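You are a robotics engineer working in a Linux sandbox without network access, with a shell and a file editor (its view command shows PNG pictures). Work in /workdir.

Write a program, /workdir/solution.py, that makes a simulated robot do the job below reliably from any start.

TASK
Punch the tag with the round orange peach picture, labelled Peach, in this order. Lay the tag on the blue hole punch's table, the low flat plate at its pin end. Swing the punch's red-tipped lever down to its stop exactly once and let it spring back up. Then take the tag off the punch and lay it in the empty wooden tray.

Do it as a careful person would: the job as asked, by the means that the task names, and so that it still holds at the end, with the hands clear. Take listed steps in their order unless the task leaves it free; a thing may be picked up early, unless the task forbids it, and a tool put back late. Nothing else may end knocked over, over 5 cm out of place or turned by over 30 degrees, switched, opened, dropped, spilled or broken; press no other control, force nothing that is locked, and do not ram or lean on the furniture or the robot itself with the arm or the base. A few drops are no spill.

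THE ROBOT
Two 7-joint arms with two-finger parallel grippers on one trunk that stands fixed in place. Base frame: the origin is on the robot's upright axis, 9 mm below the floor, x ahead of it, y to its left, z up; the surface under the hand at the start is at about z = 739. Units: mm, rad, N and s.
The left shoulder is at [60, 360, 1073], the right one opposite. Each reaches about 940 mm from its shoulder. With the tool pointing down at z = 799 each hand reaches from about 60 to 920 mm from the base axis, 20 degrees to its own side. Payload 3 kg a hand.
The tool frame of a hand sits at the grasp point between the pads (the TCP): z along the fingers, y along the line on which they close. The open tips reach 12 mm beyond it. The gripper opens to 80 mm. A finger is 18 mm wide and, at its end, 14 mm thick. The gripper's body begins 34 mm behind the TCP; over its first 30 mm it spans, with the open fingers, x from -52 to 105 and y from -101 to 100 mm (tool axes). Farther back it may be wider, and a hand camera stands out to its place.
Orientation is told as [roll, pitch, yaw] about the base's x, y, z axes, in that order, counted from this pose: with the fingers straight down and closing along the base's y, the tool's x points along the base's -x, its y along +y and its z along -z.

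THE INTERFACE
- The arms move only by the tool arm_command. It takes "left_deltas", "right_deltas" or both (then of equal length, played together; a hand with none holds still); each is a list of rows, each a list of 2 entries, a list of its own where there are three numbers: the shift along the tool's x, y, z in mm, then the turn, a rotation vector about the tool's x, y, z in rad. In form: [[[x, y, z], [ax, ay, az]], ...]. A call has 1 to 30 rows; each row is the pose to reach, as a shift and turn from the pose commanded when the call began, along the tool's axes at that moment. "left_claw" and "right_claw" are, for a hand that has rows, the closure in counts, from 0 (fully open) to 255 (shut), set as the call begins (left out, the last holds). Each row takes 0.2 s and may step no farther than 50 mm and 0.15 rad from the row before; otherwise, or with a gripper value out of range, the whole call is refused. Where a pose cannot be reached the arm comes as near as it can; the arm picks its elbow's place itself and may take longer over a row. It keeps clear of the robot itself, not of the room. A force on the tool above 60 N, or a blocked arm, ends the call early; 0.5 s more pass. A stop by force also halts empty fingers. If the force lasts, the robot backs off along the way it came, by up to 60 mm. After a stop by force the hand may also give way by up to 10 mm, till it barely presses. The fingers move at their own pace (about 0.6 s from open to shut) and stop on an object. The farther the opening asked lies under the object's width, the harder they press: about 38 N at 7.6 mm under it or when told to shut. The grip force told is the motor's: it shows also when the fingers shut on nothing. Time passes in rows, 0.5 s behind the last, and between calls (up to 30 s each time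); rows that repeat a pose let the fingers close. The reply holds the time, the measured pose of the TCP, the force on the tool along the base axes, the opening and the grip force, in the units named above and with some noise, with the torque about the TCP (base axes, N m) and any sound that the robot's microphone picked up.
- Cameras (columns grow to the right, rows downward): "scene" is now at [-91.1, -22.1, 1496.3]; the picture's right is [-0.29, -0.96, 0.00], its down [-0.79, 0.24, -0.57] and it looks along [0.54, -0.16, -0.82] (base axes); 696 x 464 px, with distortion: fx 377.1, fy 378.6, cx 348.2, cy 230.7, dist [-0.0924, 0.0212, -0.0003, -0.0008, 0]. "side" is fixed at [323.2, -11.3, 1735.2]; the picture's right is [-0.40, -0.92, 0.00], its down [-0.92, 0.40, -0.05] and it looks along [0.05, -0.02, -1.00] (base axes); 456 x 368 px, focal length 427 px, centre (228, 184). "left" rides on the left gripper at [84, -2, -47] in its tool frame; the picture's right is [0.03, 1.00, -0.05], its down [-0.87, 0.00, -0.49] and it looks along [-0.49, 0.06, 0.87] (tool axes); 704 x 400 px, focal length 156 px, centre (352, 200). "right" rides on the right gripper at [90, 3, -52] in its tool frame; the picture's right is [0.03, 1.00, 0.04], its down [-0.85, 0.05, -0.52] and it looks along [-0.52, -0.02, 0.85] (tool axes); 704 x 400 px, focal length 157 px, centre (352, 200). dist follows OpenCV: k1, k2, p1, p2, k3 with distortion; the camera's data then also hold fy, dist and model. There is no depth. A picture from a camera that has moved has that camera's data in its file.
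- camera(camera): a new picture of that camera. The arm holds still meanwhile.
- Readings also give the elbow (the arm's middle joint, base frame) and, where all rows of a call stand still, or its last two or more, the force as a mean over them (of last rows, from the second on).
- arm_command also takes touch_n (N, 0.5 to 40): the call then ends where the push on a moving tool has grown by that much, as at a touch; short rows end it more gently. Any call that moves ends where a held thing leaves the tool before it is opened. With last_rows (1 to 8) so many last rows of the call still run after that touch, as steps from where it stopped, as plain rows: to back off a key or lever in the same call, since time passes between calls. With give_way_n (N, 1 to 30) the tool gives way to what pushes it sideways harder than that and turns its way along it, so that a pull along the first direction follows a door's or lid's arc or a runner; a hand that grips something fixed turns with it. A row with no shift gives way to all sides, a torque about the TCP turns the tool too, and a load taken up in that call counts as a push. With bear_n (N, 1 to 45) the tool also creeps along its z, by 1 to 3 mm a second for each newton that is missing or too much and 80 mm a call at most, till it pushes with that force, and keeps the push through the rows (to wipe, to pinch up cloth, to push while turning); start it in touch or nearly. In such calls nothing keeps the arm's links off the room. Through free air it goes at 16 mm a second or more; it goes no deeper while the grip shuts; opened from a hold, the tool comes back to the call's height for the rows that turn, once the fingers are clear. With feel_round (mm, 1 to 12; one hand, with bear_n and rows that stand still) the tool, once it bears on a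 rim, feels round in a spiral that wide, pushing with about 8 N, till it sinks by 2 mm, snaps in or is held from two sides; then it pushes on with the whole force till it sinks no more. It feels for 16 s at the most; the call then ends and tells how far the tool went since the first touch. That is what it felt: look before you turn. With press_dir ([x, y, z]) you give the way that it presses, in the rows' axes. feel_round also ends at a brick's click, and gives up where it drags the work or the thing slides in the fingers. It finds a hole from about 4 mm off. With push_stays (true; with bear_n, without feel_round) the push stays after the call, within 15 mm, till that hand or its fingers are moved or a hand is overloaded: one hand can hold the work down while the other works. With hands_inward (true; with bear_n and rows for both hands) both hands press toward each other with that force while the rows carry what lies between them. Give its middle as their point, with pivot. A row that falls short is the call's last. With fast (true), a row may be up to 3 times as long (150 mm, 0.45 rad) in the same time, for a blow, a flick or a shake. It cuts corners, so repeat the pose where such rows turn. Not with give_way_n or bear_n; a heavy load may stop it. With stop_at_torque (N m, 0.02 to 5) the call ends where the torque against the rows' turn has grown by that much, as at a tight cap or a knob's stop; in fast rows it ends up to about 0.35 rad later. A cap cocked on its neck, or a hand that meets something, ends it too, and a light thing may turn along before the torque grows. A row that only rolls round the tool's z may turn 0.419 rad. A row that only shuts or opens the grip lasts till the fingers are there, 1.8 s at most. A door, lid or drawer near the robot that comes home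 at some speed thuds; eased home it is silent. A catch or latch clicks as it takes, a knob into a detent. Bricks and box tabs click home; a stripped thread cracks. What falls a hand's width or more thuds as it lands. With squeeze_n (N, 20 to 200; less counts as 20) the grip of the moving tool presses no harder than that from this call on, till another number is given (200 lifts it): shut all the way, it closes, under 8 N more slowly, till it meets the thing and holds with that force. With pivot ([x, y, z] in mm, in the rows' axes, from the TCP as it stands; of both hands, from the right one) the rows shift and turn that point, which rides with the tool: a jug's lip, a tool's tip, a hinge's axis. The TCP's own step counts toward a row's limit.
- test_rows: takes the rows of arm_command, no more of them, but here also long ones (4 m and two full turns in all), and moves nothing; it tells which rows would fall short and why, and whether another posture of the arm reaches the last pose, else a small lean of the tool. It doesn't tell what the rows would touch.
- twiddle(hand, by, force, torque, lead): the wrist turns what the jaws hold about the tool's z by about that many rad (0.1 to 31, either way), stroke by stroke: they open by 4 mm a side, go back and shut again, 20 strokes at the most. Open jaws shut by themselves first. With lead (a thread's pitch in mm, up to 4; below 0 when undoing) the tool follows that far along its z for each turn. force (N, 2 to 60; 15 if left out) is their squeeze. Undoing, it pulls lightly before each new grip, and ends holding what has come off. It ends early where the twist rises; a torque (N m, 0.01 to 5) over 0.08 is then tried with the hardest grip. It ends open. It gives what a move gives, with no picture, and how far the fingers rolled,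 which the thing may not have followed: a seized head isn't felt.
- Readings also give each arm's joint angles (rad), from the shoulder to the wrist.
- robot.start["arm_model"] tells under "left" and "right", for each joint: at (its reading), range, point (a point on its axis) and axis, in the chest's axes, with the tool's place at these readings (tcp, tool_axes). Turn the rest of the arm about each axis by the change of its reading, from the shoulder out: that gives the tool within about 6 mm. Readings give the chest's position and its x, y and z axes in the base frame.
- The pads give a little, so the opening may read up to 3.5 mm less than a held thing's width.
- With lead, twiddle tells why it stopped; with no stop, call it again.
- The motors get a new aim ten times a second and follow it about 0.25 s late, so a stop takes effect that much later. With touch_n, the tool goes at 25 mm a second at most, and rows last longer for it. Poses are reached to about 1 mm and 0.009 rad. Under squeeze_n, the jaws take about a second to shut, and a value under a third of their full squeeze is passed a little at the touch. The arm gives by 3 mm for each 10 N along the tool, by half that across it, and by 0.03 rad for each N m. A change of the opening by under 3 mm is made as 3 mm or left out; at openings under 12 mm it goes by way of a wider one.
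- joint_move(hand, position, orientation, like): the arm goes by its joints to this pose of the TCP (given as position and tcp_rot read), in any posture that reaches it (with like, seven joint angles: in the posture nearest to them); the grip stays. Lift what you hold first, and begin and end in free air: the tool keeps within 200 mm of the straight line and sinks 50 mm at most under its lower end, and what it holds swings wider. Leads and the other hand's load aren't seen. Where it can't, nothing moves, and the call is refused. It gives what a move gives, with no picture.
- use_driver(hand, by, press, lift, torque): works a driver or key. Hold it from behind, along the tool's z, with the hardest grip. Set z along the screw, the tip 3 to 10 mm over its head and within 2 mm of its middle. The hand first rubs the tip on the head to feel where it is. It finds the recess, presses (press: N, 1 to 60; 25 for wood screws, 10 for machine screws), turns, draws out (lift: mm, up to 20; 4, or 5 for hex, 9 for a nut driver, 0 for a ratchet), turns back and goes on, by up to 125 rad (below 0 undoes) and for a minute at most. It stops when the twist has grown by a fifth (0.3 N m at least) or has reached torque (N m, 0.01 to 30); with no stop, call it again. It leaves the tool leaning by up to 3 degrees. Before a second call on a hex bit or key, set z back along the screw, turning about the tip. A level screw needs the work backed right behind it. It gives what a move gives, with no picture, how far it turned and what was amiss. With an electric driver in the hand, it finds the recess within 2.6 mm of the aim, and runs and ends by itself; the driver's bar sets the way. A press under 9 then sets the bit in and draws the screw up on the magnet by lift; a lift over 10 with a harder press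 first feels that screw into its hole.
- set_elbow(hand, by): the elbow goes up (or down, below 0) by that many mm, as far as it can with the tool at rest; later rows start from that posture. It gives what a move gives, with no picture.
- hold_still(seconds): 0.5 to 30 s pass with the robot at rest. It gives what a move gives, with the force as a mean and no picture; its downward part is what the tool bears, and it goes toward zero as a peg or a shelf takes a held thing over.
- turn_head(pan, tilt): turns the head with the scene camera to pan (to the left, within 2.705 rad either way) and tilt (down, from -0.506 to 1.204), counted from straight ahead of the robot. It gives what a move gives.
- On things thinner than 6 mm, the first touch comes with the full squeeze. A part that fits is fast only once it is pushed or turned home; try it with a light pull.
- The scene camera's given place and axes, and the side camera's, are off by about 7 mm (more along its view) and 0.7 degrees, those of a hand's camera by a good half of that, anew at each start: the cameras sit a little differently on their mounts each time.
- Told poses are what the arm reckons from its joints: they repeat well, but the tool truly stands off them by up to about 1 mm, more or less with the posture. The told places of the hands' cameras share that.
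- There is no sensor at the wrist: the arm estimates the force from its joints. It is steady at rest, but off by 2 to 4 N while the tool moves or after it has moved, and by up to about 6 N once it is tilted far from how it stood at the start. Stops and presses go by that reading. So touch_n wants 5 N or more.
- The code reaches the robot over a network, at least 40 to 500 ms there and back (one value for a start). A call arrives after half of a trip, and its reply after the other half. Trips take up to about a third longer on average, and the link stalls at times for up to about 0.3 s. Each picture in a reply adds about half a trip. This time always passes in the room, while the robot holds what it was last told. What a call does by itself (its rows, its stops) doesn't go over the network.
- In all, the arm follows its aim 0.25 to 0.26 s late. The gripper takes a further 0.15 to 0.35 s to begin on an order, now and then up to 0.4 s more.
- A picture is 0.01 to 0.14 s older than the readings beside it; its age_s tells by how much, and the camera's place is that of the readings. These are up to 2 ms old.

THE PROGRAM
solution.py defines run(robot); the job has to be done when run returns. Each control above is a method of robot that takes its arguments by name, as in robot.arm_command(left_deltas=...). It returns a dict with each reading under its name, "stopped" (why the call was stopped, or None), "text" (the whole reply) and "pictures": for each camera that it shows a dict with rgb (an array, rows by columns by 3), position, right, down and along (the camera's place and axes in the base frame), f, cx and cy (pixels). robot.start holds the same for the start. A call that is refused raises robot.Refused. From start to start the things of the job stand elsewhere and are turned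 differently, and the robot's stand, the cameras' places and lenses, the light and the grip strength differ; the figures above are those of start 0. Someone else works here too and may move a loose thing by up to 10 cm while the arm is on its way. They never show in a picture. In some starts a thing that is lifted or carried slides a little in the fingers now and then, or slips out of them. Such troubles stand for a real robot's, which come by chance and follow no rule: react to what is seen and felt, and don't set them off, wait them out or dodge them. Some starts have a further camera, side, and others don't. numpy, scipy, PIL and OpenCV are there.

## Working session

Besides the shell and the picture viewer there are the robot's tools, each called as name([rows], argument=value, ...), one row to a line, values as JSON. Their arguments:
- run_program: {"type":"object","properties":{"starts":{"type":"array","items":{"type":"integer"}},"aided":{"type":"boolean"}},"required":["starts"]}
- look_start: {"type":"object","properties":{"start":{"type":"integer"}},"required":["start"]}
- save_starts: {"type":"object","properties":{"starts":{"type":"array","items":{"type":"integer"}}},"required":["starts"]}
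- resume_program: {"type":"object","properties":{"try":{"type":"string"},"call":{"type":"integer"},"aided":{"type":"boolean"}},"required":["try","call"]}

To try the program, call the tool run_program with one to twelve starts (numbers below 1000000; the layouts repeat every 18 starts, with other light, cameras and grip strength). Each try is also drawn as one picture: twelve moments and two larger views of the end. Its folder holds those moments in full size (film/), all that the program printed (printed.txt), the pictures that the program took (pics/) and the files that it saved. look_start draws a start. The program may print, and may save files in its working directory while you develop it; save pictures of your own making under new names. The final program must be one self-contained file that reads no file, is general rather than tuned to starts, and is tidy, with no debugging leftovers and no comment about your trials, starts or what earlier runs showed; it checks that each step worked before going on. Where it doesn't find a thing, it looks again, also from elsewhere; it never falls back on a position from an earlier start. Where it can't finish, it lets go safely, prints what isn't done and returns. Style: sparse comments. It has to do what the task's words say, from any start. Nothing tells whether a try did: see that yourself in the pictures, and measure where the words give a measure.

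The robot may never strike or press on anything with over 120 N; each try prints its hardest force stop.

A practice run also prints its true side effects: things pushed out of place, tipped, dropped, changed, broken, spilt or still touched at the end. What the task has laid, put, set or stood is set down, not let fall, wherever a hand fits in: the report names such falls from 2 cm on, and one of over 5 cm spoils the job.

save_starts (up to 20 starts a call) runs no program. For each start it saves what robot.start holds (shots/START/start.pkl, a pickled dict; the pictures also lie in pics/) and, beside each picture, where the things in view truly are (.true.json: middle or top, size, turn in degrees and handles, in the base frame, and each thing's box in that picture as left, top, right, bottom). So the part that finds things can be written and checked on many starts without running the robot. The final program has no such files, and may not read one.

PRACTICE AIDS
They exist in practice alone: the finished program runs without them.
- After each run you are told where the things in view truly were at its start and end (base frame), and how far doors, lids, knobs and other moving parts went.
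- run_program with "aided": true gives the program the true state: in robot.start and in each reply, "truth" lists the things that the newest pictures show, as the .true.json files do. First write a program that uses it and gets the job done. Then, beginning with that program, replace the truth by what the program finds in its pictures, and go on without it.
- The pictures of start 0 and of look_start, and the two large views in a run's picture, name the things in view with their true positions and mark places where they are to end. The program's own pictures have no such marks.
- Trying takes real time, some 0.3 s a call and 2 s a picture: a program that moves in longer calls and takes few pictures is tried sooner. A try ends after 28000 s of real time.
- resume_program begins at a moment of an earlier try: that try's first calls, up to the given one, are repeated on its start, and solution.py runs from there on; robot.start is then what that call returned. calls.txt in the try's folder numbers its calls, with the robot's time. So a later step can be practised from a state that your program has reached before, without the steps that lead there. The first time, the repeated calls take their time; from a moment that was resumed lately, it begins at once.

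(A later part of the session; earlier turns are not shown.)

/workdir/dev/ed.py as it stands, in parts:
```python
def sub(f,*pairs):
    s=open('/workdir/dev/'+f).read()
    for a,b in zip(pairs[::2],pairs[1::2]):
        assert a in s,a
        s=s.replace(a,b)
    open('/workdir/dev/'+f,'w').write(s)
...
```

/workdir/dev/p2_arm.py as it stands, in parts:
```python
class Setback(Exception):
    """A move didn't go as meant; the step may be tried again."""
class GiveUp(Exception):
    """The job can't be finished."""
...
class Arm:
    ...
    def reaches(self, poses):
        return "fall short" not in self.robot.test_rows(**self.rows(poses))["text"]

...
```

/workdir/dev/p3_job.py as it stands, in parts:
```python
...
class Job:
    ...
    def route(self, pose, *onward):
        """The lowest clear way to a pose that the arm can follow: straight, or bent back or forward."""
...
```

```bash
cd /workdir/dev && wc -l p*.py harness.py && cat p0_head.py p2_arm.py
```

```text
   80 p0_head.py
  319 p1_vision.py
  113 p2_arm.py
  383 p3_job.py
    7 pics.py
   68 harness.py
  970 total
"""Punch the peach tag and lay it in the wooden tray."""
import itertools

import cv2
import numpy as np
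from scipy import ndimage
from scipy.optimize import least_squares, minimize
from scipy.spatial.transform import Rotation

UP = np.array([0.0, 0.0, 1.0])
DOWN = np.diag([-1.0, 1.0, -1.0])


def about(axis, degrees):
    return Rotation.from_euler(axis, degrees, degrees=True).as_matrix()


def unit(v):
    return v / np.linalg.norm(v, axis=-1, keepdims=True)


def bearing(v):
    return np.degrees(np.arctan2(v[1], v[0]))


def wrap(degrees, period=360):
    return (degrees + period / 2) % period - period / 2


def correlation(a, b):
    a, b = a - a.mean(), b - b.mean()
    return float((a * b).sum() / np.sqrt((a * a).sum() * (b * b).sum() + 1e-9))


class View:
    """A picture with its camera; mount corrects the camera's turn and place in its own axes."""

    def __init__(self, picture, mount=np.zeros(6)):
        self.rgb = np.asarray(picture["rgb"], np.float32)
        self.told_axes = np.array([picture[k] for k in ("right", "down", "along")], float).T
        self.told_place = np.array(picture["position"], float)
        self.focal = np.array([picture["f"], picture.get("fy", picture["f"])])
        self.centre = np.array([picture["cx"], picture["cy"]]) - 0.5
        self.dist = picture.get("dist")
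        self.remount(mount)

    def remount(self, mount):
        self.axes = self.told_axes @ Rotation.from_rotvec(mount[:3]).as_matrix()
        self.place = self.told_place + self.told_axes @ mount[3:]

    def project(self, points):
        q = (points - self.place) @ self.axes
        xy = q[..., :2] / np.maximum(q[..., 2:], 1.0)
        if self.dist is not None:
            r2 = np.minimum((xy ** 2).sum(-1, keepdims=True), 4.0)
            xy = xy * (1 + self.dist[0] * r2 + self.dist[1] * r2 ** 2)
        return xy * self.focal + self.centre

    def ray(self, pixels):
        xy = (pixels - self.centre) / self.focal
        return np.concatenate([xy, np.ones_like(xy[..., :1])], -1) @ self.axes.T

    def on_level(self, pixels, z):
        ray = self.ray(pixels)
        return self.place + ray * (z - self.place[2]) / ray[..., 2:]

    def at(self, pixels):
        """Colours at these pixels; NaN outside the picture."""
        flat = np.clip(pixels, -9, 9999).reshape(-1, 2).astype(np.float32)
        rows = np.resize(flat, (len(flat) // 1024 + 1, 1024, 2))
        out = cv2.remap(self.rgb, rows, None, cv2.INTER_LINEAR, borderValue=(np.nan,) * 3)
        return out.reshape(-1, 3)[:len(flat)].reshape(pixels.shape[:-1] + (3,))

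    def colours(self, points):
        return self.at(self.project(points))


def level_grid(z, step, xs=(230, 950), ys=(-620, 620)):
    x, y = np.meshgrid(np.arange(*xs, step), np.arange(*ys, step), indexing="ij")
    return np.stack([x, y, np.full(x.shape, float(z))], -1)


class Setback(Exception):
    """A move didn't go as meant; the step may be tried again."""


class GiveUp(Exception):
    """The job can't be finished."""


def leaning(heading, lean, roll=90):
    """Fingers one above the other, leaning toward the heading, with the camera on their right."""
    return about("ZYZ", [heading, -lean, roll]) @ DOWN


def between(start, end, share):
    turn = Rotation.from_matrix(end[1] @ start[1].T).as_rotvec()
    return start[0] + (end[0] - start[0]) * share, Rotation.from_rotvec(turn * share).as_matrix() @ start[1]


def line(start, end, step):
    turn = Rotation.from_matrix(end[1] @ start[1].T).magnitude()
    count = int(np.ceil(max(np.linalg.norm(end[0] - start[0]) / step, turn / 0.13, 1)))
    return [between(start, end, n / count) for n in range(1, count + 1)]


class Arm:
    """A pose is a pair of the TCP's place and the tool's axes."""

    def __init__(self, robot, side):
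        self.robot, self.side = robot, side
        self.read(robot.start)
        self.aim = self.pose

    def read(self, reply):
        axes = Rotation.from_euler("xyz", reply[self.side + "_tcp_rot"]).as_matrix() @ DOWN
        self.pose = np.array(reply[self.side + "_position"], float), axes
        self.force = np.array(reply[self.side + "_wrist_force"], float)
        self.opening = reply[self.side + "_grip_width"]

    def rows(self, poses):
        place, axes = self.aim
        return {self.side + "_deltas": [[((p - place) @ axes).tolist(),
                                         Rotation.from_matrix(axes.T @ a).as_rotvec().tolist()] for p, a in poses]}

    def reaches(self, poses):
        return "fall short" not in self.robot.test_rows(**self.rows(poses))["text"]

    def follow(self, poses, opening=None, may_stop=False, **options):
        """Returns whether the move was stopped."""
        if opening is not None:
            options[self.side + "_claw"] = int(round(255 * (1 - opening / 80)))
        for first in range(0, len(poses), 30):
            part = poses[first:first + 30]
            reply = self.robot.arm_command(**self.rows(part), **options)
            self.read(reply)
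            self.aim = self.pose if reply["stopped"] else part[-1]
            if reply["stopped"] and not may_stop:
                raise Setback(reply["stopped"])
            if reply["stopped"]:
                return True
        return False

    def move(self, *poses, step=35, **options):
        legs = zip((self.aim,) + poses, poses)
        return self.follow([pose for start, end in legs for pose in line(start, end, step)], **options)

    def shift(self, by, **options):
        return self.move((self.aim[0] + by, self.aim[1]), **options)

    def grip(self, opening):
        self.follow([self.aim] * 5, opening, may_stop=True)

    def settle(self):
        """Comes to rest in free air and takes the measured pose as the commanded one."""
        self.follow([self.aim], may_stop=True)
        self.aim = self.pose

    def holds(self):
        return 0.35 < self.opening < 5


class Lane:
    """Poses of the leaning hand by its lower fingertip: how far along a heading, and how high."""

    def __init__(self, origin, floor, heading):
        self.origin, self.heading = np.r_[origin[:2], floor], heading
        self.ahead = about("z", heading)[:, 0]

    def pose(self, along, height, lean, opening=0):
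        axes = leaning(self.heading, lean)
        return self.origin + along * self.ahead + height * UP - axes @ (0, opening / 2, FINGERTIP), axes


FINGERTIP, FINGER_THICKNESS, FINGER_WIDTH = 12.0, 14.0, 18.0
HAND_BODY = np.array([(x, y, -38) for x in (-52, 0, 55, 110) for y in (-100, -50, 0, 50, 100)
                      if x < 100 or abs(y) < 60], float)


def resting_tip_height(lean):
    """Height of the lower pad's tip when the finger's back rests on the desk."""
    return FINGER_THICKNESS * np.sin(np.radians(lean)) + 1


def lowest_tip_height(lean):
    """Height of the shut fingertips at which the hand's body just clears the desk."""
    return 100 * np.sin(np.radians(lean)) - 54.5 * np.cos(np.radians(lean)) + 2.5


def bowed(length, lean, share):
    """Run and rise of a held card whose end rests on a top: straight at share 0, end flat at 1."""
    slope = np.radians(90 - lean) * (1 - share * (1 - np.linspace(0, 1, 40) ** 2))
    return length * np.cos(slope).mean(), length * np.sin(slope).mean()
```

```bash
cd /workdir/dev && cat p3_job.py
```

```text
SHOULDER = np.array([60.0, -360.0, 1073.0])


def apart(a, b):
    return np.linalg.norm((a.centre - b.centre)[:2]) + abs(wrap(a.heading - b.heading, 180))


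def note(*a):
    pass


class Job:
    def __init__(self, robot):
        self.robot = robot
        self.arm, self.spare_arm = Arm(robot, "right"), Arm(robot, "left")
        self.mount = np.zeros(6)
        self.desk = self.tag = self.reel = self.punch = self.tray = None
        self.free_length = 0.0
        self.deepest_swing = 0.0

    # Moving about

    def clear(self, pose):
        """Whether the hand and its load are above the low things on the desk and off the punch."""
        reach = FINGERTIP + self.free_length * self.arm.holds()
        half = self.arm.opening / 2 + FINGER_THICKNESS
        front = [(0, -half, FINGERTIP), (0, half, FINGERTIP)] + [(x, 0, reach) for x in (-32, 0, 32)]
        return self.free(pose[0] + np.r_[HAND_BODY, front] @ pose[1].T, 25)

    def free(self, points, height):
        along, aside, above = ((points - self.punch.centre) @ self.punch.axes).T
        at_lever = (np.abs(aside) < 36) & (along > -76) & (along < 125)
        return np.all(above > np.where(at_lever, 95 + 0.3 * along, np.where(self.punch.gap(points) < 20, 22, height)))

    def route(self, pose, *onward):
        """The lowest clear way to a pose that the arm can follow: straight, or bent back or forward."""
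        start = self.arm.aim
        middle = between(start, pose, 0.5)
        ahead = self.punch.axes[:, 0]
        routes = []
        for bend in (0, -abs((pose[0] - start[0]) @ ahead) / 2 - 5, 70):
            for level in min(start[0][2], pose[0][2]) + np.arange(0, 200, 12):
                stops = [(np.r_[place[:2], max(place[2], level)], axes)
                         for place, axes in (start, (middle[0] + bend * ahead, middle[1]), pose)]
                if all(map(self.clear, line(*stops[:2], 15) + line(*stops[1:], 15))):
                    break
            routes.append((level, stops + [pose]))
        return next((route for _, route in sorted(routes, key=lambda r: r[0])
                     if self.arm.reaches(route + list(onward))), None)

    def travel(self, *choices, **options):
        """Goes to the first of these poses that is in reach."""
        route = next(filter(None, map(self.route, choices)), None)
        if route is None:
            raise Setback("a place is out of reach")
        self.arm.move(*route, **options)
        self.arm.settle()

    # Finding things

    def view(self, camera="right"):
        picture = self.robot.camera(camera=camera)["pictures"][camera]
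        return View(picture, self.mount * (camera == "right"))

    def look(self, target, distance, turn=0, lean=20, roll=50):
        """A picture from the hand, which leans away from its shoulder as far as its reach asks."""
        distance += self.free_length * self.arm.holds()
        offset = (60 - 0.3 * distance, 0, distance)
        stances = [leaning(bearing(target - SHOULDER) + turn * share, lean + more, roll)
                   for share, more in ((1, 0), (1, -15), (0.5, 10), (1, -30), (0, 20), (0, -45))]
        self.travel(*[(target - axes @ offset, axes) for axes in stances], opening=0)
        return self.view()

    def overviews(self):
        yield self.view("scene")
        for x, y in ((480, 100), (450, -200), (480, 330), (620, 150)):
            yield self.look(np.array([x, y, self.desk]), 250, lean=25)
            self.robot.turn_head(pan=float(np.arctan2(y, x)), tilt=0.95)
            yield self.view("scene")

    def search(self, finder, name, *views):
        for view in itertools.chain(views, self.overviews()):
            found = finder(view, self.desk)
            if found:
                return found
        raise Setback(f"the {name} was not found")

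    def confirm(self, box, kind):
        """The box as the hand now sees it, or None if it is no longer there."""
        seen = fit([self.view()], box, kind, SLIDES, (6, 3, 2))
        note("confirm", seen.support, seen.numbers[:4] - box.numbers[:4])
        ends, sides = seen.support.reshape(2, 2).max(1)
        return seen if apart(seen, box) < 9 and min(ends, sides) > 0.45 else None

    def measure_camera(self):
        tag = self.search(find_tag, "peach tag")
        sightings = []
        for stance in ((170, 0, 25, -70), (150, 30, 35, -20), (130, 0, 25, 110), (190, -20, 45, 40), (120, -50, 45, 90)):
            view = self.look(tag.centre, *stance)
            seen = find_tag(view, self.desk)
            if seen:
                tag = fit([view], seen.facing(tag.heading), TAG, np.zeros(9), (2,))
                sightings.append(tag)
        mount, tag, support = calibrate(sightings) if len(sightings) >= 4 else (None, None, 0)
        note("calib", len(sightings), mount, support)
        if support < 0.7:
            raise Setback("the views of the peach tag don't agree")
        self.mount, self.tag = mount, tag.facing(self.punch.heading)
        self.reel = self.tag.centre

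    def measure_punch(self, height_spread=0):
        above = self.look(self.punch.centre, 210, 30, 20, -40)
        self.punch = guess = self.search(find_punch, "punch", above)
        front = self.look(guess.centre, 200, -50, 40, 90)
        punch = fit([above, front], guess, PUNCH, (12, 12, height_spread, 9, 0, 0, 12, 5, 0), (12, 6, 3, 2))
        note("punch", punch.support)
        if min(e.support(punch).mean() for e in punch.edges) < 0.4:
            raise Setback("the views of the punch don't agree")
        self.punch = punch

    def measure_tray(self):
        flat_things = []
        for _ in range(4):
            above = self.look(self.tray.centre, 210, 0, 20, 160)
            guess = self.search(lambda view, desk: find_tray(view, desk, flat_things), "tray", above)
            centred = np.linalg.norm(self.tray.centre - guess.centre) < 45
            self.tray = guess
            if centred:
                views = [above, self.look(guess.centre, 200, 0, 20, 70)]
                self.tray = fit(views, guess, TRAY, (12, 12, 0, 6, 0, 0, 15, 15, 12), (14, 8, 4, 3))
                note("tray", self, self.tray.support, self.tray.size)
                if self.tray.size[2] < 7:
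                    flat_things.append(self.tray.centre)
                elif self.tray.support.mean() > 0.6:
                    return
        raise Setback("the views of the tray don't agree")

    def locate_tag(self):
        """Measures how the tag lies, beginning where it is thought to be."""
        for _ in range(3):
            views = [self.look(self.tag.centre, *stance) for stance in ((140, 0, 22, 150), (140, -45, 35, 90))]
            for guess in itertools.chain([self.tag], (find_print(v, self.desk, self.tag.size) for v in views)):
                tag = guess and measure_tag(views, guess)
                if tag and (peach_likeness(views[0], tag) > 0.6 or self.punch.gap(tag.centre) < 15):
                    self.tag = tag.facing(self.punch.heading)
                    note("located", self, self.tag.numbers[4:6], self.seat_error())
                    return
            self.tag = Box(self.search(find_tag, "peach tag", *views).numbers[:6], self.tag.size)
        raise Setback("the views of the peach tag don't agree")

    def seat_error(self):
        """How far the tag's end lies short of the back stop and beside it, and the tag's skew."""
        short, aside, _ = (on_punch(self.punch, BACK_STOP) - self.tag.point((0.5, 0, 0))) @ self.punch.axes
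        return short, abs(aside), abs(wrap(self.tag.heading - self.punch.heading))

    def in_slot(self):
        short, aside, skew = self.seat_error()
        above = self.tag.point((0.5, 0, 0))[2] - on_punch(self.punch, BACK_STOP)[2]
        return -8 < short < 34 and aside < 28 and skew < 35 and abs(above) < 6

    # Handling the tag

    def touch(self, pose, margin):
        """Lowers the hand to a pose in which it should just touch; returns how much higher it does."""
        self.arm.move((pose[0] + margin * UP, pose[1]), step=10)
        self.arm.settle()
        touched = self.arm.move((pose[0] - (margin + 3) * UP, pose[1]), step=1, touch_n=6, may_stop=True)
        excess = self.arm.pose[0][2] - pose[0][2]
        note("touch", touched, excess)
        if not touched or abs(excess) > margin - 1:
            raise Setback("the desk wasn't felt where it should be")
        return excess

    def reach_under(self, lean, opening):
        """Sets the lower finger on the desk before the tag's near end; returns the lane from that end."""
        lane = Lane(self.tag.point(NEAR_END), self.desk, self.tag.heading)
        self.travel(lane.pose(-14, 40, lean, opening), opening=opening)
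        self.desk += self.touch(lane.pose(-14, resting_tip_height(lean), lean, opening), 9)
        self.punch = Box(self.punch.centre[:2], self.desk, self.punch.numbers[3:])
        seen = self.confirm(self.tag, TAG)
        if not seen:
            raise Setback("the tag has moved")
        self.tag = seen
        note("under", self)
        return Lane(seen.point(NEAR_END), self.desk, seen.heading)

    def scoop(self):
        """Takes the overhanging end; the grip shuts fully only after a lift, so that the tag isn't kinked."""
        lean, opening = 40, 46
        lane = self.reach_under(lean, opening)
        edge = self.tag.point(NEAR_END)[2] - self.desk
        tip = max(resting_tip_height(lean) + 0.5, edge - 11)
        under = (edge - tip) * np.tan(np.radians(lean)) + 1
        self.arm.move(lane.pose(-10, tip, lean, opening), lane.pose(under, tip, lean, opening), step=4)
        self.arm.grip(5.5)
        self.arm.move(lane.pose(under + 18, tip + 26, 43), step=4)
        self.arm.grip(0)
        self.free_length = self.tag.length - 11
        self.carry(lane.pose(25, 110, 45))

    def draw_out(self):
        """Takes the end that juts out of the punch; the back stop lets it ride up the lower pad."""
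        lean, opening = 35, 28
        lane = self.reach_under(lean, opening)
        tip = resting_tip_height(lean) + 0.3
        slack = max(self.seat_error()[0], 0)
        self.arm.move(lane.pose(slack + 3.5, tip, lean, opening), step=3)
        self.arm.move(lane.pose(slack + 6, tip + 8, 38, opening), lane.pose(slack + 10, 24, 44, opening), step=3)
        self.arm.grip(0)
        self.free_length = self.tag.length - 14
        self.carry(lane.pose(slack - 35, 35, 45), lane.pose(slack - 65, 100, 45))

    def carry(self, *poses):
        if not self.arm.holds():
            raise Setback("the tag wasn't caught")
        self.arm.move(*poses, step=12)

    def pick_up(self):
        if self.in_slot():
            self.draw_out()
        elif self.tag.point(NEAR_END)[2] > self.desk + 14:
            self.scoop()
        else:
            raise GiveUp("flat")
        if not self.arm.holds():
            raise Setback("the tag slipped out")

    def laying(self, lane, end, level, lean, share):
        """The pose that puts the held tag's far end at this place, bowed by this share."""
        run, rise = bowed(self.free_length, lean, share)
        return lane.pose(end - run, max(level + rise, lowest_tip_height(lean)), lean)

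    def insert(self):
        stop = on_punch(self.punch, BACK_STOP)
        lane = Lane(stop, self.desk, self.punch.heading)
        plate, landing = stop[2] - self.desk, -0.35 * self.punch.length
        self.travel(self.laying(lane, landing - 15, plate + 17, 45, 0), step=25)
        if not self.confirm(self.punch, PUNCH):
            self.measure_punch()
            return
        self.arm.move(*[self.laying(lane, landing, plate, 45, share) for share in (0, 0.5, 1)], step=6)
        self.arm.move(self.laying(lane, -2, plate, 45, 1), step=4)
        self.tag = Box(stop - self.tag.length / 2 * lane.ahead, lane.heading, 0, 0, self.tag.size)
        self.arm.grip(20)
        self.arm.grip(56)
        self.arm.shift(-20 * lane.ahead, step=5)
        self.arm.shift(30 * UP)

    def nudge(self, distance):
        edge, axes = self.tag.point(NEAR_END), self.punch.axes @ DOWN
        behind = np.r_[edge[:2], self.desk + FINGERTIP + 1.5] - (FINGER_WIDTH / 2 + 8) * self.punch.axes[:, 0]
        self.travel((behind + 30 * UP, axes), opening=0)
        self.arm.move((behind, axes), (behind + (8 + distance) * self.punch.axes[:, 0], axes), (behind, axes), step=4)
        self.arm.shift(30 * UP)

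    def tray_approach(self):
        """A lane and lean at which the tag fits the tray, the hand misses the punch and the arm reaches."""
        choices = itertools.product((0, 180), (0, -12, 12, -24, 24), range(45, 10, -5))

        def cost(choice):
            way, skew, lean = choice
            return abs(wrap(self.tray.heading + way + skew - self.punch.heading - 25)) / 3 + abs(skew) / 2 - lean

        for way, skew, lean in sorted(choices, key=cost):
            spare = self.tray.size - 2 * TRAY_WALL - np.abs(about("z", skew)) @ self.tag.size
            lane = Lane(self.tray.centre, self.desk, wrap(self.tray.heading + way + skew))
            poses = [self.laying(lane, self.tag.length / 2 - 3, TRAY_FLOOR + above, lean, share)
                     for above, share in ((25, 0), (0, 0), (0, 0.5), (0, 1))]
            body = poses[-1][0] + HAND_BODY @ poses[-1][1].T
            if spare[:2].min() > 16 and self.free(body, -9) and self.arm.reaches(self.route(poses[0]) + poses):
                note("approach", lane.heading, skew, lean)
                return lane, poses
        raise GiveUp("the tray is out of reach")

    def lay_down(self):
        lane, poses = self.tray_approach()
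        self.travel(poses[0], step=25)
        if not self.confirm(self.tray, TRAY):
            self.measure_tray()
            return
        self.arm.move(*poses[1:], step=6)
        self.tag = Box(lane.origin + 5 * lane.ahead + TRAY_FLOOR * UP, lane.heading, 0, 0, self.tag.size)
        self.arm.grip(16)
        self.arm.grip(28)
        self.arm.shift(-8 * lane.ahead, step=3)
        self.arm.shift(80 * UP, step=12)

    def swing_lever(self):
        """Leads the handle down its arc in small steps, through the cut and onto the stop, and back."""
        pivot = on_punch(self.punch, PIVOT)
        lever = (on_punch(self.punch, HANDLE) - pivot) @ self.punch.axes

        def pose(angle):
            return pivot + self.punch.axes @ about("y", angle) @ lever + FINGERTIP * UP, self.punch.axes @ DOWN

        self.travel((pose(0)[0] + 50 * UP, pose(0)[1]), opening=0)
        self.confirm(self.punch, PUNCH)
        self.confirm(self.tag, TAG)
        self.arm.move(pose(-4), step=10)
        idle = self.arm.force[2]
        for angle in np.arange(3, 42, 1.5):
            stopped = self.arm.move(pose(angle), pose(angle), step=3, may_stop=True)
            rise = self.arm.pose[0][2] - FINGERTIP - pivot[2]
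            swing = np.degrees(np.arctan2(lever[2], lever[0]) - np.arcsin(rise / np.linalg.norm(lever)))
            stalled = swing < self.deepest_swing + 0.3 and swing > LEVER_SWING - 3
            self.deepest_swing = max(self.deepest_swing, swing)
            if stopped or self.arm.force[2] - idle > (14 if stalled else 50):
                break
        note("lever", angle, swing, self.arm.force)
        self.arm.move(*[pose(a) for a in np.linspace(swing, -8, 10)], step=4)
        self.arm.shift(40 * UP)

    # The steps: each looks first, tells whether it is done and otherwise acts once.

    def survey(self):
        if self.desk is None:
            hands = min(self.spare_arm.pose[0][2], self.arm.pose[0][2])
            views = [View(self.robot.start["pictures"][name]) for name in ("scene", "left", "right")]
            self.desk = desk_height(views, hands - 450, hands - 170)
        self.spare_arm.move((np.array([380, 680, self.desk + 380]), DOWN))
        self.arm.move((np.array([420, -80, max(self.arm.aim[0][2], self.desk + 280)]), DOWN), opening=0)
        first = View(self.robot.start["pictures"]["scene"])
        self.punch = self.search(find_punch, "punch", first)
        self.tray = self.search(find_tray, "tray", first)
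        self.measure_camera()
        self.measure_punch(height_spread=15)
        self.desk = self.punch.centre[2]
        note("survey", self)
        return True

    def lay_on_punch(self):
        if not self.arm.holds():
            self.locate_tag()
            short, aside, skew = self.seat_error()
            if self.in_slot() and aside < 10 and skew < 12:
                return short < 6 or self.nudge(short - 3)
            self.pick_up()
        self.insert()
        return False

    def punch_once(self):
        if self.deepest_swing < 8:
            self.swing_lever()
        if self.deepest_swing < LEVER_SWING - 3:
            raise GiveUp("the lever didn't reach its stop")
        return red_tip_shows(self.look(self.punch.centre, 210, 30, 35, 0), self.punch) > 0.5

    def lay_in_tray(self):
        if not self.arm.holds():
            self.measure_tray()
            self.locate_tag()
            corners = self.tag.point(CORNERS)
            if self.tray.gap(corners).max() < 0 and corners[:, 2].max() < self.desk + TRAY_HEIGHT - 3:
                return True
            self.pick_up()
        self.lay_down()
        return False

    def persist(self, step):
        trouble = "it didn't come out right"
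        for _ in range(5):
            try:
                if step():
                    return
            except (Setback, self.robot.Refused) as setback:
                trouble = setback
                note("SETBACK", str(setback))
                self.arm.shift(max(self.desk + 90 - self.arm.aim[0][2], 0) * UP, step=12, may_stop=True)
        raise GiveUp(trouble)


def run(robot):
    job = Job(robot)
    steps = [(job.survey, "finding the things"), (job.lay_on_punch, "laying the tag on the punch"),
             (job.punch_once, "punching it"), (job.lay_in_tray, "laying it in the tray")]
    try:
        while steps:
            job.persist(steps[0][0])
            steps.pop(0)
    except GiveUp as reason:
        print(f"Not done: {', '.join(name for _, name in steps)} ({reason}).")
```

```bash
cd /workdir/dev && cat p1_vision.py
```

```text
class Box:
    """Middle of the underside, heading, pitch and roll in degrees, length, width and height."""

    def __init__(self, *numbers):
        self.numbers = np.hstack(numbers).astype(float)
        self.centre, self.size = self.numbers[:3], self.numbers[6:]
        self.heading, self.length, self.width = self.numbers[[3, 6, 7]]
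        self.axes = about("ZYX", self.numbers[3:6])

    def point(self, shares):
        return self.centre + (np.asarray(shares) * self.size) @ self.axes.T

    def turned_round(self):
        heading, pitch, roll = self.numbers[3:6]
        return Box(self.centre, wrap(heading + 180), -pitch, -roll, self.size)

    def facing(self, heading):
        return self if abs(wrap(self.heading - heading)) <= 90 else self.turned_round()

    def gap(self, points):
        """Level distance of points from the outline, below 0 inside it."""
        beyond = np.abs((points - self.centre) @ about("z", self.heading))[..., :2] - self.size[:2] / 2
        return np.linalg.norm(np.maximum(beyond, 0), axis=-1) + np.minimum(beyond.max(-1), 0)


# The round orange fruit (O) and the green leaves (v) as printed on the tag.
PEACH_SKETCH = (".........vvv..vv.",
                ".........vvvvvv..",
                ".........vvv.....",
                ".......OO..v..vv.",
                "......OOOOO...vv.",
                "......OOOOO..vvv.",
                "......OOOOO..vv.v",
                "........OOO.vv..v",
                "............v..vv")
TAG_SIZE = np.array([102.0, 60.3, 0.0])
PUNCH_SIZE = np.array([160.5, 68.0, 12.0])
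NEAR_END, FRUIT = (-0.5, 0, 0), (0.0, 0.1, 0)
CORNERS = [(u, v, 0) for u in (-0.5, 0.5) for v in (-0.5, 0.5)]
TRAY_HEIGHT, TRAY_FLOOR, TRAY_WALL = 18.0, 4.0, 6.0

# Places on the punch: along its plate from the middle, across, and above the desk.
BACK_STOP = np.array([-14.7, 0.0, 11.8])
PIVOT = np.array([-46.0, 0.0, 46.7])
HANDLE = np.array([60.0, 0.0, 79.5])
RED_TIP = np.array([70.0, 0.0, 81.0])
LEVER_SWING = 21.0


def on_punch(punch, place):
    return punch.centre + punch.axes @ place * punch.length / PUNCH_SIZE[0]


def paper(rgb):
    return rgb[..., 0] / 255


def blue(rgb):
    return (rgb[..., 1] + rgb[..., 2] - 2 * rgb[..., 0]) / (rgb.sum(-1) + 60)


def red(rgb):
    return (rgb[..., 0] - rgb[..., 1]) / 255


def wood(rgb):
    return (0.4 * rgb[..., 0] + 0.6 * rgb[..., 1] - 0.8 * rgb[..., 2]) / (rgb[..., 1] + 60)


def outline(along, across):
    """Shares of a box's size round its outline, with the outward direction and side of each."""
    rows = [(s / 2, v, 0, s, 0, 0, n) for n, s in enumerate((-1, 1)) for v in across]
    rows += [(u, s / 2, 0, 0, s, 0, 2 + n) for n, s in enumerate((-1, 1)) for u in along]
    rows = np.array(rows, float)
    return rows[:, :3], rows[:, 3:6], rows[:, 6].astype(int)


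class Kind:
    """What marks a box's outline: a colour, from the share foot of its height on."""

    def __init__(self, field, along, foot=0.0):
        self.field, self.foot = field, foot
        self.shares, self.outward, self.side = outline(along, np.linspace(-0.42, 0.42, len(along)))


# The middle of the tag's long sides is left out: its support shows there.
TAG = Kind(paper, np.r_[np.linspace(-0.47, -0.27, 8), np.linspace(0.27, 0.47, 8)])
PUNCH = Kind(blue, np.linspace(-0.46, 0.46, 24), foot=0.5)
TRAY = Kind(wood, np.linspace(-0.42, 0.42, 20))

SLIDES = (12, 12, 0, 9, 0, 0, 0, 0, 0)
LIES_ANY_WAY = (12, 12, 12, 9, 9, 6, 0, 0, 0)


class Edges:
    """Where a view shows the silhouette of a box, sought within reach mm of the guess."""

    def __init__(self, view, box, kind, reach):
        self.view, self.side = view, kind.side
        outward = kind.outward @ box.axes.T
        self.shares = kind.shares.copy()
        self.shares[:, 2] = np.where(((view.place - box.point(kind.shares)) * outward).sum(1) < 0, 1, kind.foot)
        points = box.point(self.shares)
        pixels = view.project(points)
        tangent = unit(view.project(points + np.cross(box.axes[:, 2], outward)) - pixels + 1e-9)
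        normal = tangent[:, ::-1] * [1, -1]
        per_mm = ((view.project(points + outward) - pixels) * normal).sum(1)
        self.normal = normal * np.sign(per_mm)[:, None]
        span = np.clip(np.abs(per_mm) * reach, 2.5, 18)[:, None]
        steps = np.arange(-span.max() - 2, span.max() + 2, 0.2)
        line = pixels[:, None] + steps[:, None] * self.normal[:, None]
        profile = kind.field(sum(view.at(line + s * tangent[:, None]) for s in (-1, 0, 1)) / 3)
        fall = np.nan_to_num(-ndimage.gaussian_filter1d(profile, 4, order=1))
        peaks = fall * (fall == ndimage.maximum_filter1d(fall, 5)) * np.maximum(1 - 0.6 * (steps / span) ** 2, 0)
        self.pixels = pixels + steps[peaks.argmax(1), None] * self.normal
        self.seen = peaks.max(1) > max(0.2 * np.percentile(peaks.max(1), 75), 0.003)

    def misses(self, box):
        return ((self.view.project(box.point(self.shares)) - self.pixels) * self.normal).sum(1) * self.seen

    def support(self, box, tolerance=1.2):
        """Share of each side that lies on an edge in the picture."""
        good = self.seen & (np.abs(self.misses(box)) < tolerance)
        return np.array([good[self.side == n].mean() for n in range(4)])


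def softened(misses):
    return np.sign(misses) * np.sqrt(np.log1p((misses / 0.6) ** 2))


def fit(views, guess, kind, spread, reaches=(8, 4, 2)):
    """Fits a box to its edges; spread tells how unsure each of its numbers is, 0 for fixed."""
    spread = np.array(spread, float)
    box, change = guess, np.zeros(9)
    for reach in reaches:
        edges = [Edges(view, box, kind, reach) for view in views]

        def residuals(x):
            trial = Box(guess.numbers + x * spread)
            return np.hstack([softened(e.misses(trial) * 2 / reach) for e in edges] + [x])

        change = least_squares(residuals, change, max_nfev=30).x
        box = Box(guess.numbers + change * spread)
    box.edges = edges
    box.support = np.mean([e.support(box) for e in edges], 0)
    return box


def calibrate(sightings):
    """The hand camera's mount and the tag that together explain sightings from several sides."""
    spread = np.array([0.01, 0.01, 0.01, 6, 6, 6, 30, 30, 30, 9, 9, 9, 9, 6, 0, 1])
    guess = np.r_[np.zeros(6), sightings[0].numbers, 0]
    edges, change = [s.edges[0] for s in sightings], np.zeros(16)

    def apply(x):
        numbers = guess + x * spread
        for e in edges:
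            e.view.remount(numbers[:6])
        return numbers[:6], Box(numbers[6:15]), numbers[15]

    def residuals(x, weight):
        _, trial, glow = apply(x)
        return np.hstack([softened((e.misses(trial) + glow * e.seen) * weight) / weight for e in edges] + [x])

    for weight in (0.1, 0.4, 1):
        change = least_squares(residuals, change, args=(weight,), max_nfev=40).x
        mount, tag, glow = apply(change)
        edges = [Edges(e.view, tag, TAG, 2.5) for e in edges]
    note("glow", glow, tag.length / tag.width, tag.numbers[4:6])
    return mount, tag, min(e.support(tag, 1.8).mean() for e in edges)


def best_outline(view, kind, centres, headings, sizes, margin):
    """Index and contrast of the level rectangle whose four sides stand out best."""
    shares, outward = kind.shares[1::2], kind.outward[1::2]
    turns = about("z", np.reshape(headings, (-1, 1)))
    inner, outer = (kind.field(view.colours(centres[:, None] + np.einsum(
        "nij,nmj->nmi", turns, shares * sizes[:, None] + m * outward))) for m in (-margin, margin))
    sides = np.nan_to_num(inner - outer).reshape(len(centres), 4, -1).mean(2)
    contrast = (sides.mean(1) + sides.min(1)) / 2
    return contrast.argmax(), contrast.max()


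def blobs(image, grid, small, large, count):
    image = np.nan_to_num(image, nan=float(np.nanmedian(image)))
    response = cv2.GaussianBlur(image, None, small) - cv2.GaussianBlur(image, None, large)
    peaks = (response == ndimage.maximum_filter(response, int(2 * large))) & (response > 0.012)
    return grid[peaks][np.argsort(-response[peaks])[:count]]


def combinations(*choices):
    return [a.ravel() for a in np.meshgrid(*choices)]


def desk_height(views, low, high):
    """The level at which the views agree best about the pattern on the desk."""
    def agreement(z):
        maps = []
        for view in views:
            grey = np.sqrt(view.colours(level_grid(z, 6)).mean(-1))
            known = np.isfinite(grey).astype(np.float32)
            grey = np.nan_to_num(grey)
            local = cv2.GaussianBlur(grey, None, 6) / (cv2.GaussianBlur(known, None, 6) + 1e-6)
            maps.append(cv2.GaussianBlur((grey - local) * known, None, 1.2))
        return sum(correlation(a, b) for n, a in enumerate(maps) for b in maps[:n])

    return max(np.arange(low, high, 5.0), key=agreement)


def peach_likeness(view, tag):
    """How well the tag's print agrees with the sketch, in redness and in ink, up to 1."""
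    u, v = np.meshgrid(np.linspace(-0.41, 0.41, 43), np.linspace(-0.365, 0.365, 23))
    rgb = view.colours(tag.point(np.stack([u, v, 0 * u], -1)))
    if np.isnan(rgb).any():
        return 0.0
    darkest = rgb.min(-1)
    white = np.median(rgb[darkest >= np.percentile(darkest, 60)], 0) + 1
    r, g, b = cv2.resize(rgb / white, (17, 9), interpolation=cv2.INTER_AREA).reshape(-1, 3).T
    fruit, leaf = (np.array([c == mark for c in "".join(PEACH_SKETCH)], float) for mark in "Ov")
    return max(min(correlation((r - g)[::way], fruit - 0.35 * leaf), correlation(-b[::way], fruit + 0.55 * leaf))
               for way in (1, -1))


def find_tag(view, desk):
    grid = level_grid(desk + 15, 2.5)
    heading, scale, across, along = combinations(np.arange(-90, 90, 5), (0.86, 0.94, 1.02, 1.1, 1.18),
                                                 (-11, -7, 7, 11), (-5, 0, 5))
    found = []
    for fruit in blobs(red(view.colours(grid)), grid, 2.5, 7, 12):
        offsets = np.einsum("nij,nj->ni", about("z", heading[:, None]), np.c_[along, across, 0 * along])
        sizes = scale[:, None] * TAG_SIZE
        n, contrast = best_outline(view, TAG, fruit + offsets, heading, sizes, 4)
        if contrast < 0.1:
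            continue
        tag = fit([view], Box(fruit + offsets[n], heading[n], 0, 0, sizes[n]), TAG, (9, 9, 0, 9, 0, 0, 9, 6, 0))
        likeness = peach_likeness(view, tag)
        if likeness > 0.6 and tag.support.mean() > 0.5 and 1.4 < tag.length / tag.width < 2:
            found.append((likeness, tag))
    return max(found, key=lambda f: f[0])[1] if found else None


def find_print(view, desk, size):
    """The likeliest tag by its print alone, which also shows on a ground as light as its paper."""
    grid = level_grid(desk + 10, 2.5)
    guesses = [Box(fruit - about("z", heading) @ (FRUIT * size), heading, 0, 0, size)
               for fruit in blobs(red(view.colours(grid)), grid, 2.5, 7, 10) for heading in range(0, 360, 12)]
    return max(guesses, key=lambda tag: peach_likeness(view, tag), default=None)


def measure_tag(views, guess):
    """How the tag lies, by its outline where that shows and else by its print; None if it isn't there."""
    def moved(x):
        return Box(guess.numbers + np.r_[x, 0, 0, 0] * LIES_ANY_WAY)

    def unlikeness(x):
        return 0.01 * x[4:] @ x[4:] - sum(peach_likeness(view, moved(x)) for view in views)

    change = np.zeros(6)
    for step in (0.7, 0.3):
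        change = minimize(unlikeness, change, method="Nelder-Mead",
                          options={"initial_simplex": change + step * np.eye(7, 6), "maxfev": 250}).x
    whole = min(peach_likeness(view, moved(change)) for view in views) > 0.68
    tag = fit(views, moved(change) if whole else guess, TAG, LIES_ANY_WAY, (14, 8, 4, 2, 2))
    support = min(e.support(tag, 1.6).mean() for e in tag.edges)
    note("measure", whole, support, np.array([peach_likeness(v, t) for t in (tag, moved(change)) for v in views]), moved(change).numbers[:6] - tag.numbers[:6])
    if support > (0.65 if whole else 0.5) and max(peach_likeness(view, tag) for view in views) > 0.35:
        return tag
    return moved(change) if whole else None


def red_tip_shows(view, punch):
    spots = [on_punch(punch, RED_TIP + (u, v, u / 4)) for u in (-12, 0, 12) for v in (-7, 0, 7)]
    rgb = np.nan_to_num(view.colours(np.array(spots)))
    return np.mean(rgb[:, 0] - rgb[:, 1] > 0.2 * rgb[:, 0] + 12)


def find_punch(view, desk):
    grid = level_grid(desk + PUNCH_SIZE[2], 5)
    shifts = np.arange(-36, 37, 6)
    heading, dx, dy = combinations(np.arange(0, 180, 5), shifts, shifts)
    sizes = np.tile(1.03 * PUNCH_SIZE, (len(heading), 1))
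    for middle in blobs(blue(view.colours(grid)), grid, 7, 18, 3):
        centres = middle + np.c_[dx, dy, 0 * dx] - 4 * UP
        n, _ = best_outline(view, PUNCH, centres, heading, sizes, 8)
        punch = fit([view], Box(centres[n, :2], desk, heading[n], 0, 0, sizes[n]), PUNCH,
                    (12, 12, 0, 9, 0, 0, 12, 5, 0), (12, 6, 3))
        punch = max(punch, fit([view], punch.turned_round(), PUNCH, np.zeros(9), (3,)),
                    key=lambda p: red_tip_shows(view, p))
        if red_tip_shows(view, punch) > 0.3 and punch.support.mean() > 0.5 and 2 < punch.length / punch.width < 2.75:
            return punch
    return None


def find_tray(view, desk, ruled_out=()):
    step = 3
    grid = level_grid(desk + TRAY_HEIGHT / 2, step)
    rgb = np.nan_to_num(view.colours(grid))
    field = cv2.GaussianBlur(wood(rgb), None, 1)
    found = []
    for level in np.arange(0.12, 0.42, 0.02):
        mask = cv2.morphologyEx(ndimage.binary_fill_holes(field > level).astype(np.uint8), cv2.MORPH_OPEN,
                                cv2.getStructuringElement(cv2.MORPH_ELLIPSE, (11, 11)))
        labels, count = ndimage.label(mask)
        for n in range(1, count + 1):
            cells = labels == n
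            middle, (a, b), heading = cv2.minAreaRect(grid[cells][:, :2].astype(np.float32))
            if a < b:
                a, b, heading = b, a, heading + 90
            if 125 < a < 215 and 100 < b < 175 and cells.sum() * step ** 2 > 0.88 * a * b:
                mean = rgb[cells].mean(0)
                tan = (mean[0] - mean[2]) / mean[0] - 0.3 * mean[2] / 255
                found.append((tan, Box(middle, desk, heading, 0, 0, a, b, TRAY_HEIGHT)))
    for _, guess in sorted(found, key=lambda f: -f[0])[:3]:
        tray = fit([view], guess, TRAY, (10, 10, 0, 6, 0, 0, 12, 12, 0), (10, 5, 3))
        if tray.support.mean() > 0.5 and all(tray.gap(place) > 0 for place in ruled_out):
            return tray
    return None
```

```bash
cd /workdir/dev && cat harness.py build.sh lg.sh ed.py rv.py
```

```text
# ---- dev harness ----
import builtins, traceback, pickle, sys
np.set_printoptions(suppress=True, linewidth=250, precision=2)
_S = {'T': {}, 'n': 0, 'notes': []}
def _log(*a):
    with open('log.txt', 'a') as f: builtins.print(*a, file=f)
def _things(r):
    t = r.get('truth')
    if t is None: return {}
    return {x['name']: x for x in (t if isinstance(t, list) else t['things'])}
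def _boxes():
    t = _S['T']; out = {}
    if 'peach tag' in t and 'own_corners' in t['peach tag']:
        c = np.array(t['peach tag']['own_corners']); d = (c[2]+c[3]-c[0]-c[1])/2
        out['tag'] = np.r_[c.mean(0), bearing(d), np.linalg.norm(d)]
    if 'tag punch' in t and "tag punch's table" in t:
        p = t["tag punch's table"]; k = t['tag punch']['size'][1]/161; h = p['yaw']+90
        out['punch'] = np.r_[t['tag punch']['centre'][:2], t['tag punch']['foot_top_z'][0], h, 160.5*k]
    if 'wooden tag tray' in t:
        r = t['wooden tag tray']; out['tray'] = np.r_[r['centre'][:2], r['foot_top_z'][0], r['yaw'], r['size'][0]]
    return out
def note(*a):
    out = []
    for x in a:
        if isinstance(x, Job):
            B = _boxes()
            for k, b in B.items():
                m = getattr(x, k)
                if m is not None and (k == 'tag') == (a[0] in ('located', 'under')):
                    e = m.numbers[[0, 1, 2, 3, 6]] - b; e[3] = wrap(e[3], 180); out.append(f'{k} err {e.round(1)}')
            if 'punch' in B: out.append('desk err %.1f' % (x.desk - B['punch'][2]))
            _S['notes'].append((a[0], _S['n'], {k: (v.numbers if isinstance(v, Box) else v) for k, v in vars(x).items() if k not in ('robot', 'arm', 'spare_arm')}))
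            pickle.dump(_S['notes'], open('notes.pkl', 'wb'))
        elif isinstance(x, (float, np.floating)): out.append('%.2f' % x)
        elif isinstance(x, tuple): out.append(np.array(x))
        else: out.append(x)
    _log('#', _S['n'], *out)
class _Proxy:
    def __init__(s, robot):
        s._r = robot; s.start = robot.start; s.Refused = robot.Refused; _S['T'].update(_things(robot.start))
    def __getattr__(s, name):
        def call(**kw):
            r = getattr(s._r, name)(**kw); _S['n'] += 1
            t = _things(r); _S['T'].update(t)
            f = sys._getframe(1); who = []
            while f and len(who) < 6:
                if isinstance(f.f_locals.get('self'), Job): who.append(f.f_code.co_name)
                f = f.f_back
            who = '<'.join(who[:2])
            if name == 'test_rows':
                if 'fall short' in r['text']: _log('#', _S['n'], 'short', who, r['text'][:300].replace('\n', ' '))
            elif name == 'camera': _log('c', _S['n'], who, kw['camera'])
            elif 'right_position' in r:
                p = np.array(r['right_position']); R = Rotation.from_euler('xyz', r['right_tcp_rot']).as_matrix() @ DOWN
                x = ''
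                if 'own_corners' in t.get('peach tag', {}):
                    g = t['peach tag']; c = np.array(g['own_corners']); q = (c-p) @ R; z = _boxes().get('punch', [0]*3)[2]
                    x = 'depth %.1f x %.0f,%.0f y %.0f,%.0f z %.0f,%.0f,%.0f' % (12-q[:2, 2].mean(), q[:2, 0].mean(), q[2:, 0].mean(), q[:2, 1].mean(), q[2:, 1].mean(), c[:2, 2].mean()-z, g['centre'][2]-z, c[2:, 2].mean()-z)
                if t.get('tag punch lever', {}).get('now', 0) > 0.4: x += ' lever %.0f' % t['tag punch lever']['now']
                _log('#' if r['stopped'] and 'touch' not in who else 'm', _S['n'], who, p.round(0), 'q', np.round(r['right_joint angles'], 1) if 'travel' in who else '', 'w', r['right_grip_width'], 'F', np.round(r['right_wrist_force']), x, r['stopped'] or '', *[l for l in r['text'].split('\n') if 'sound' in l or 'heard' in l])
            return r
        return call
_run = run
def run(robot):
    try: _run(_Proxy(robot))
    except Exception: _log('#', traceback.format_exc()); builtins.print('CRASH')
#!/bin/sh
cd /workdir/dev && cat p0_head.py p1_vision.py p2_arm.py p3_job.py $1 harness.py > ../solution.py && python3 -c "import ast;ast.parse(open('../solution.py').read())"
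#!/bin/bash
# lg.sh [pattern]  : logs of the latest run
cd /workdir; n=$(ls runs | tail -1 | cut -c1-3)
for d in runs/${2:-$n}_*; do echo "== $d"; grep -E "${1:-^#}" $d/log.txt | grep -v "travel<look\|^c "; done
def sub(f,*pairs):
    s=open('/workdir/dev/'+f).read()
    for a,b in zip(pairs[::2],pairs[1::2]):
        assert a in s,a
        s=s.replace(a,b)
    open('/workdir/dev/'+f,'w').write(s)
def between(f,a,b,new):
    s=open('/workdir/dev/'+f).read();i=s.index(a);j=s.index(b,i+1) if b else len(s)
    open('/workdir/dev/'+f,'w').write(s[:i]+new+s[j:])
from t2 import *
import os
np.set_printoptions(suppress=True,linewidth=200,precision=2)
def notes(run): return pickle.load(open(glob.glob(f'/workdir/runs/{run}/notes.pkl')[0],'rb'))
def pics(run): return sorted(f for f in glob.glob(f'/workdir/runs/{run}/pics/*right.png') if '/000_' not in f)
def load(f,mount=np.zeros(6)):
    d=json.load(open(f[:-4]+'.json'));d['rgb']=cv2.imread(f)[...,::-1];return View(d,mount)
def draw(v,boxes,size=420,pad=25,gamma=.7):
    P=[v.project(b.point([(a/2,c/2,h) for h in(0,1) for a,c in((-1,-1),(-1,1),(1,1),(1,-1))])) for b in boxes]
    lo=np.clip(np.min(P,(0,1))-pad,0,None);hi=np.minimum(np.max(P,(0,1))+pad,v.rgb.shape[1::-1]);sc=size/(hi-lo).max()
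    im=cv2.warpAffine((255*(v.rgb/255)**gamma).astype(np.uint8),np.array([[sc,0,-lo[0]*sc],[0,sc,-lo[1]*sc]]),(size,size),flags=cv2.INTER_CUBIC)
    for p,c in zip(P,((0,255,0),(255,0,255),(255,255,0))):
        p=((p-lo)*sc*16).astype(np.int32)
        cv2.polylines(im,[p[:4],p[4:]],True,c,1,cv2.LINE_AA,4)
    return im
```

```bash
cd /workdir/dev && python3 - <<'E'
from ed import *
sub('p3_job.py','self.arm.reaches(self.route(poses[0]) + poses)','self.route(*poses)',
 'raise GiveUp("the tray is out of reach")','raise Setback("the tray is out of reach")')
E
./build.sh
```

```text
(no output)
```

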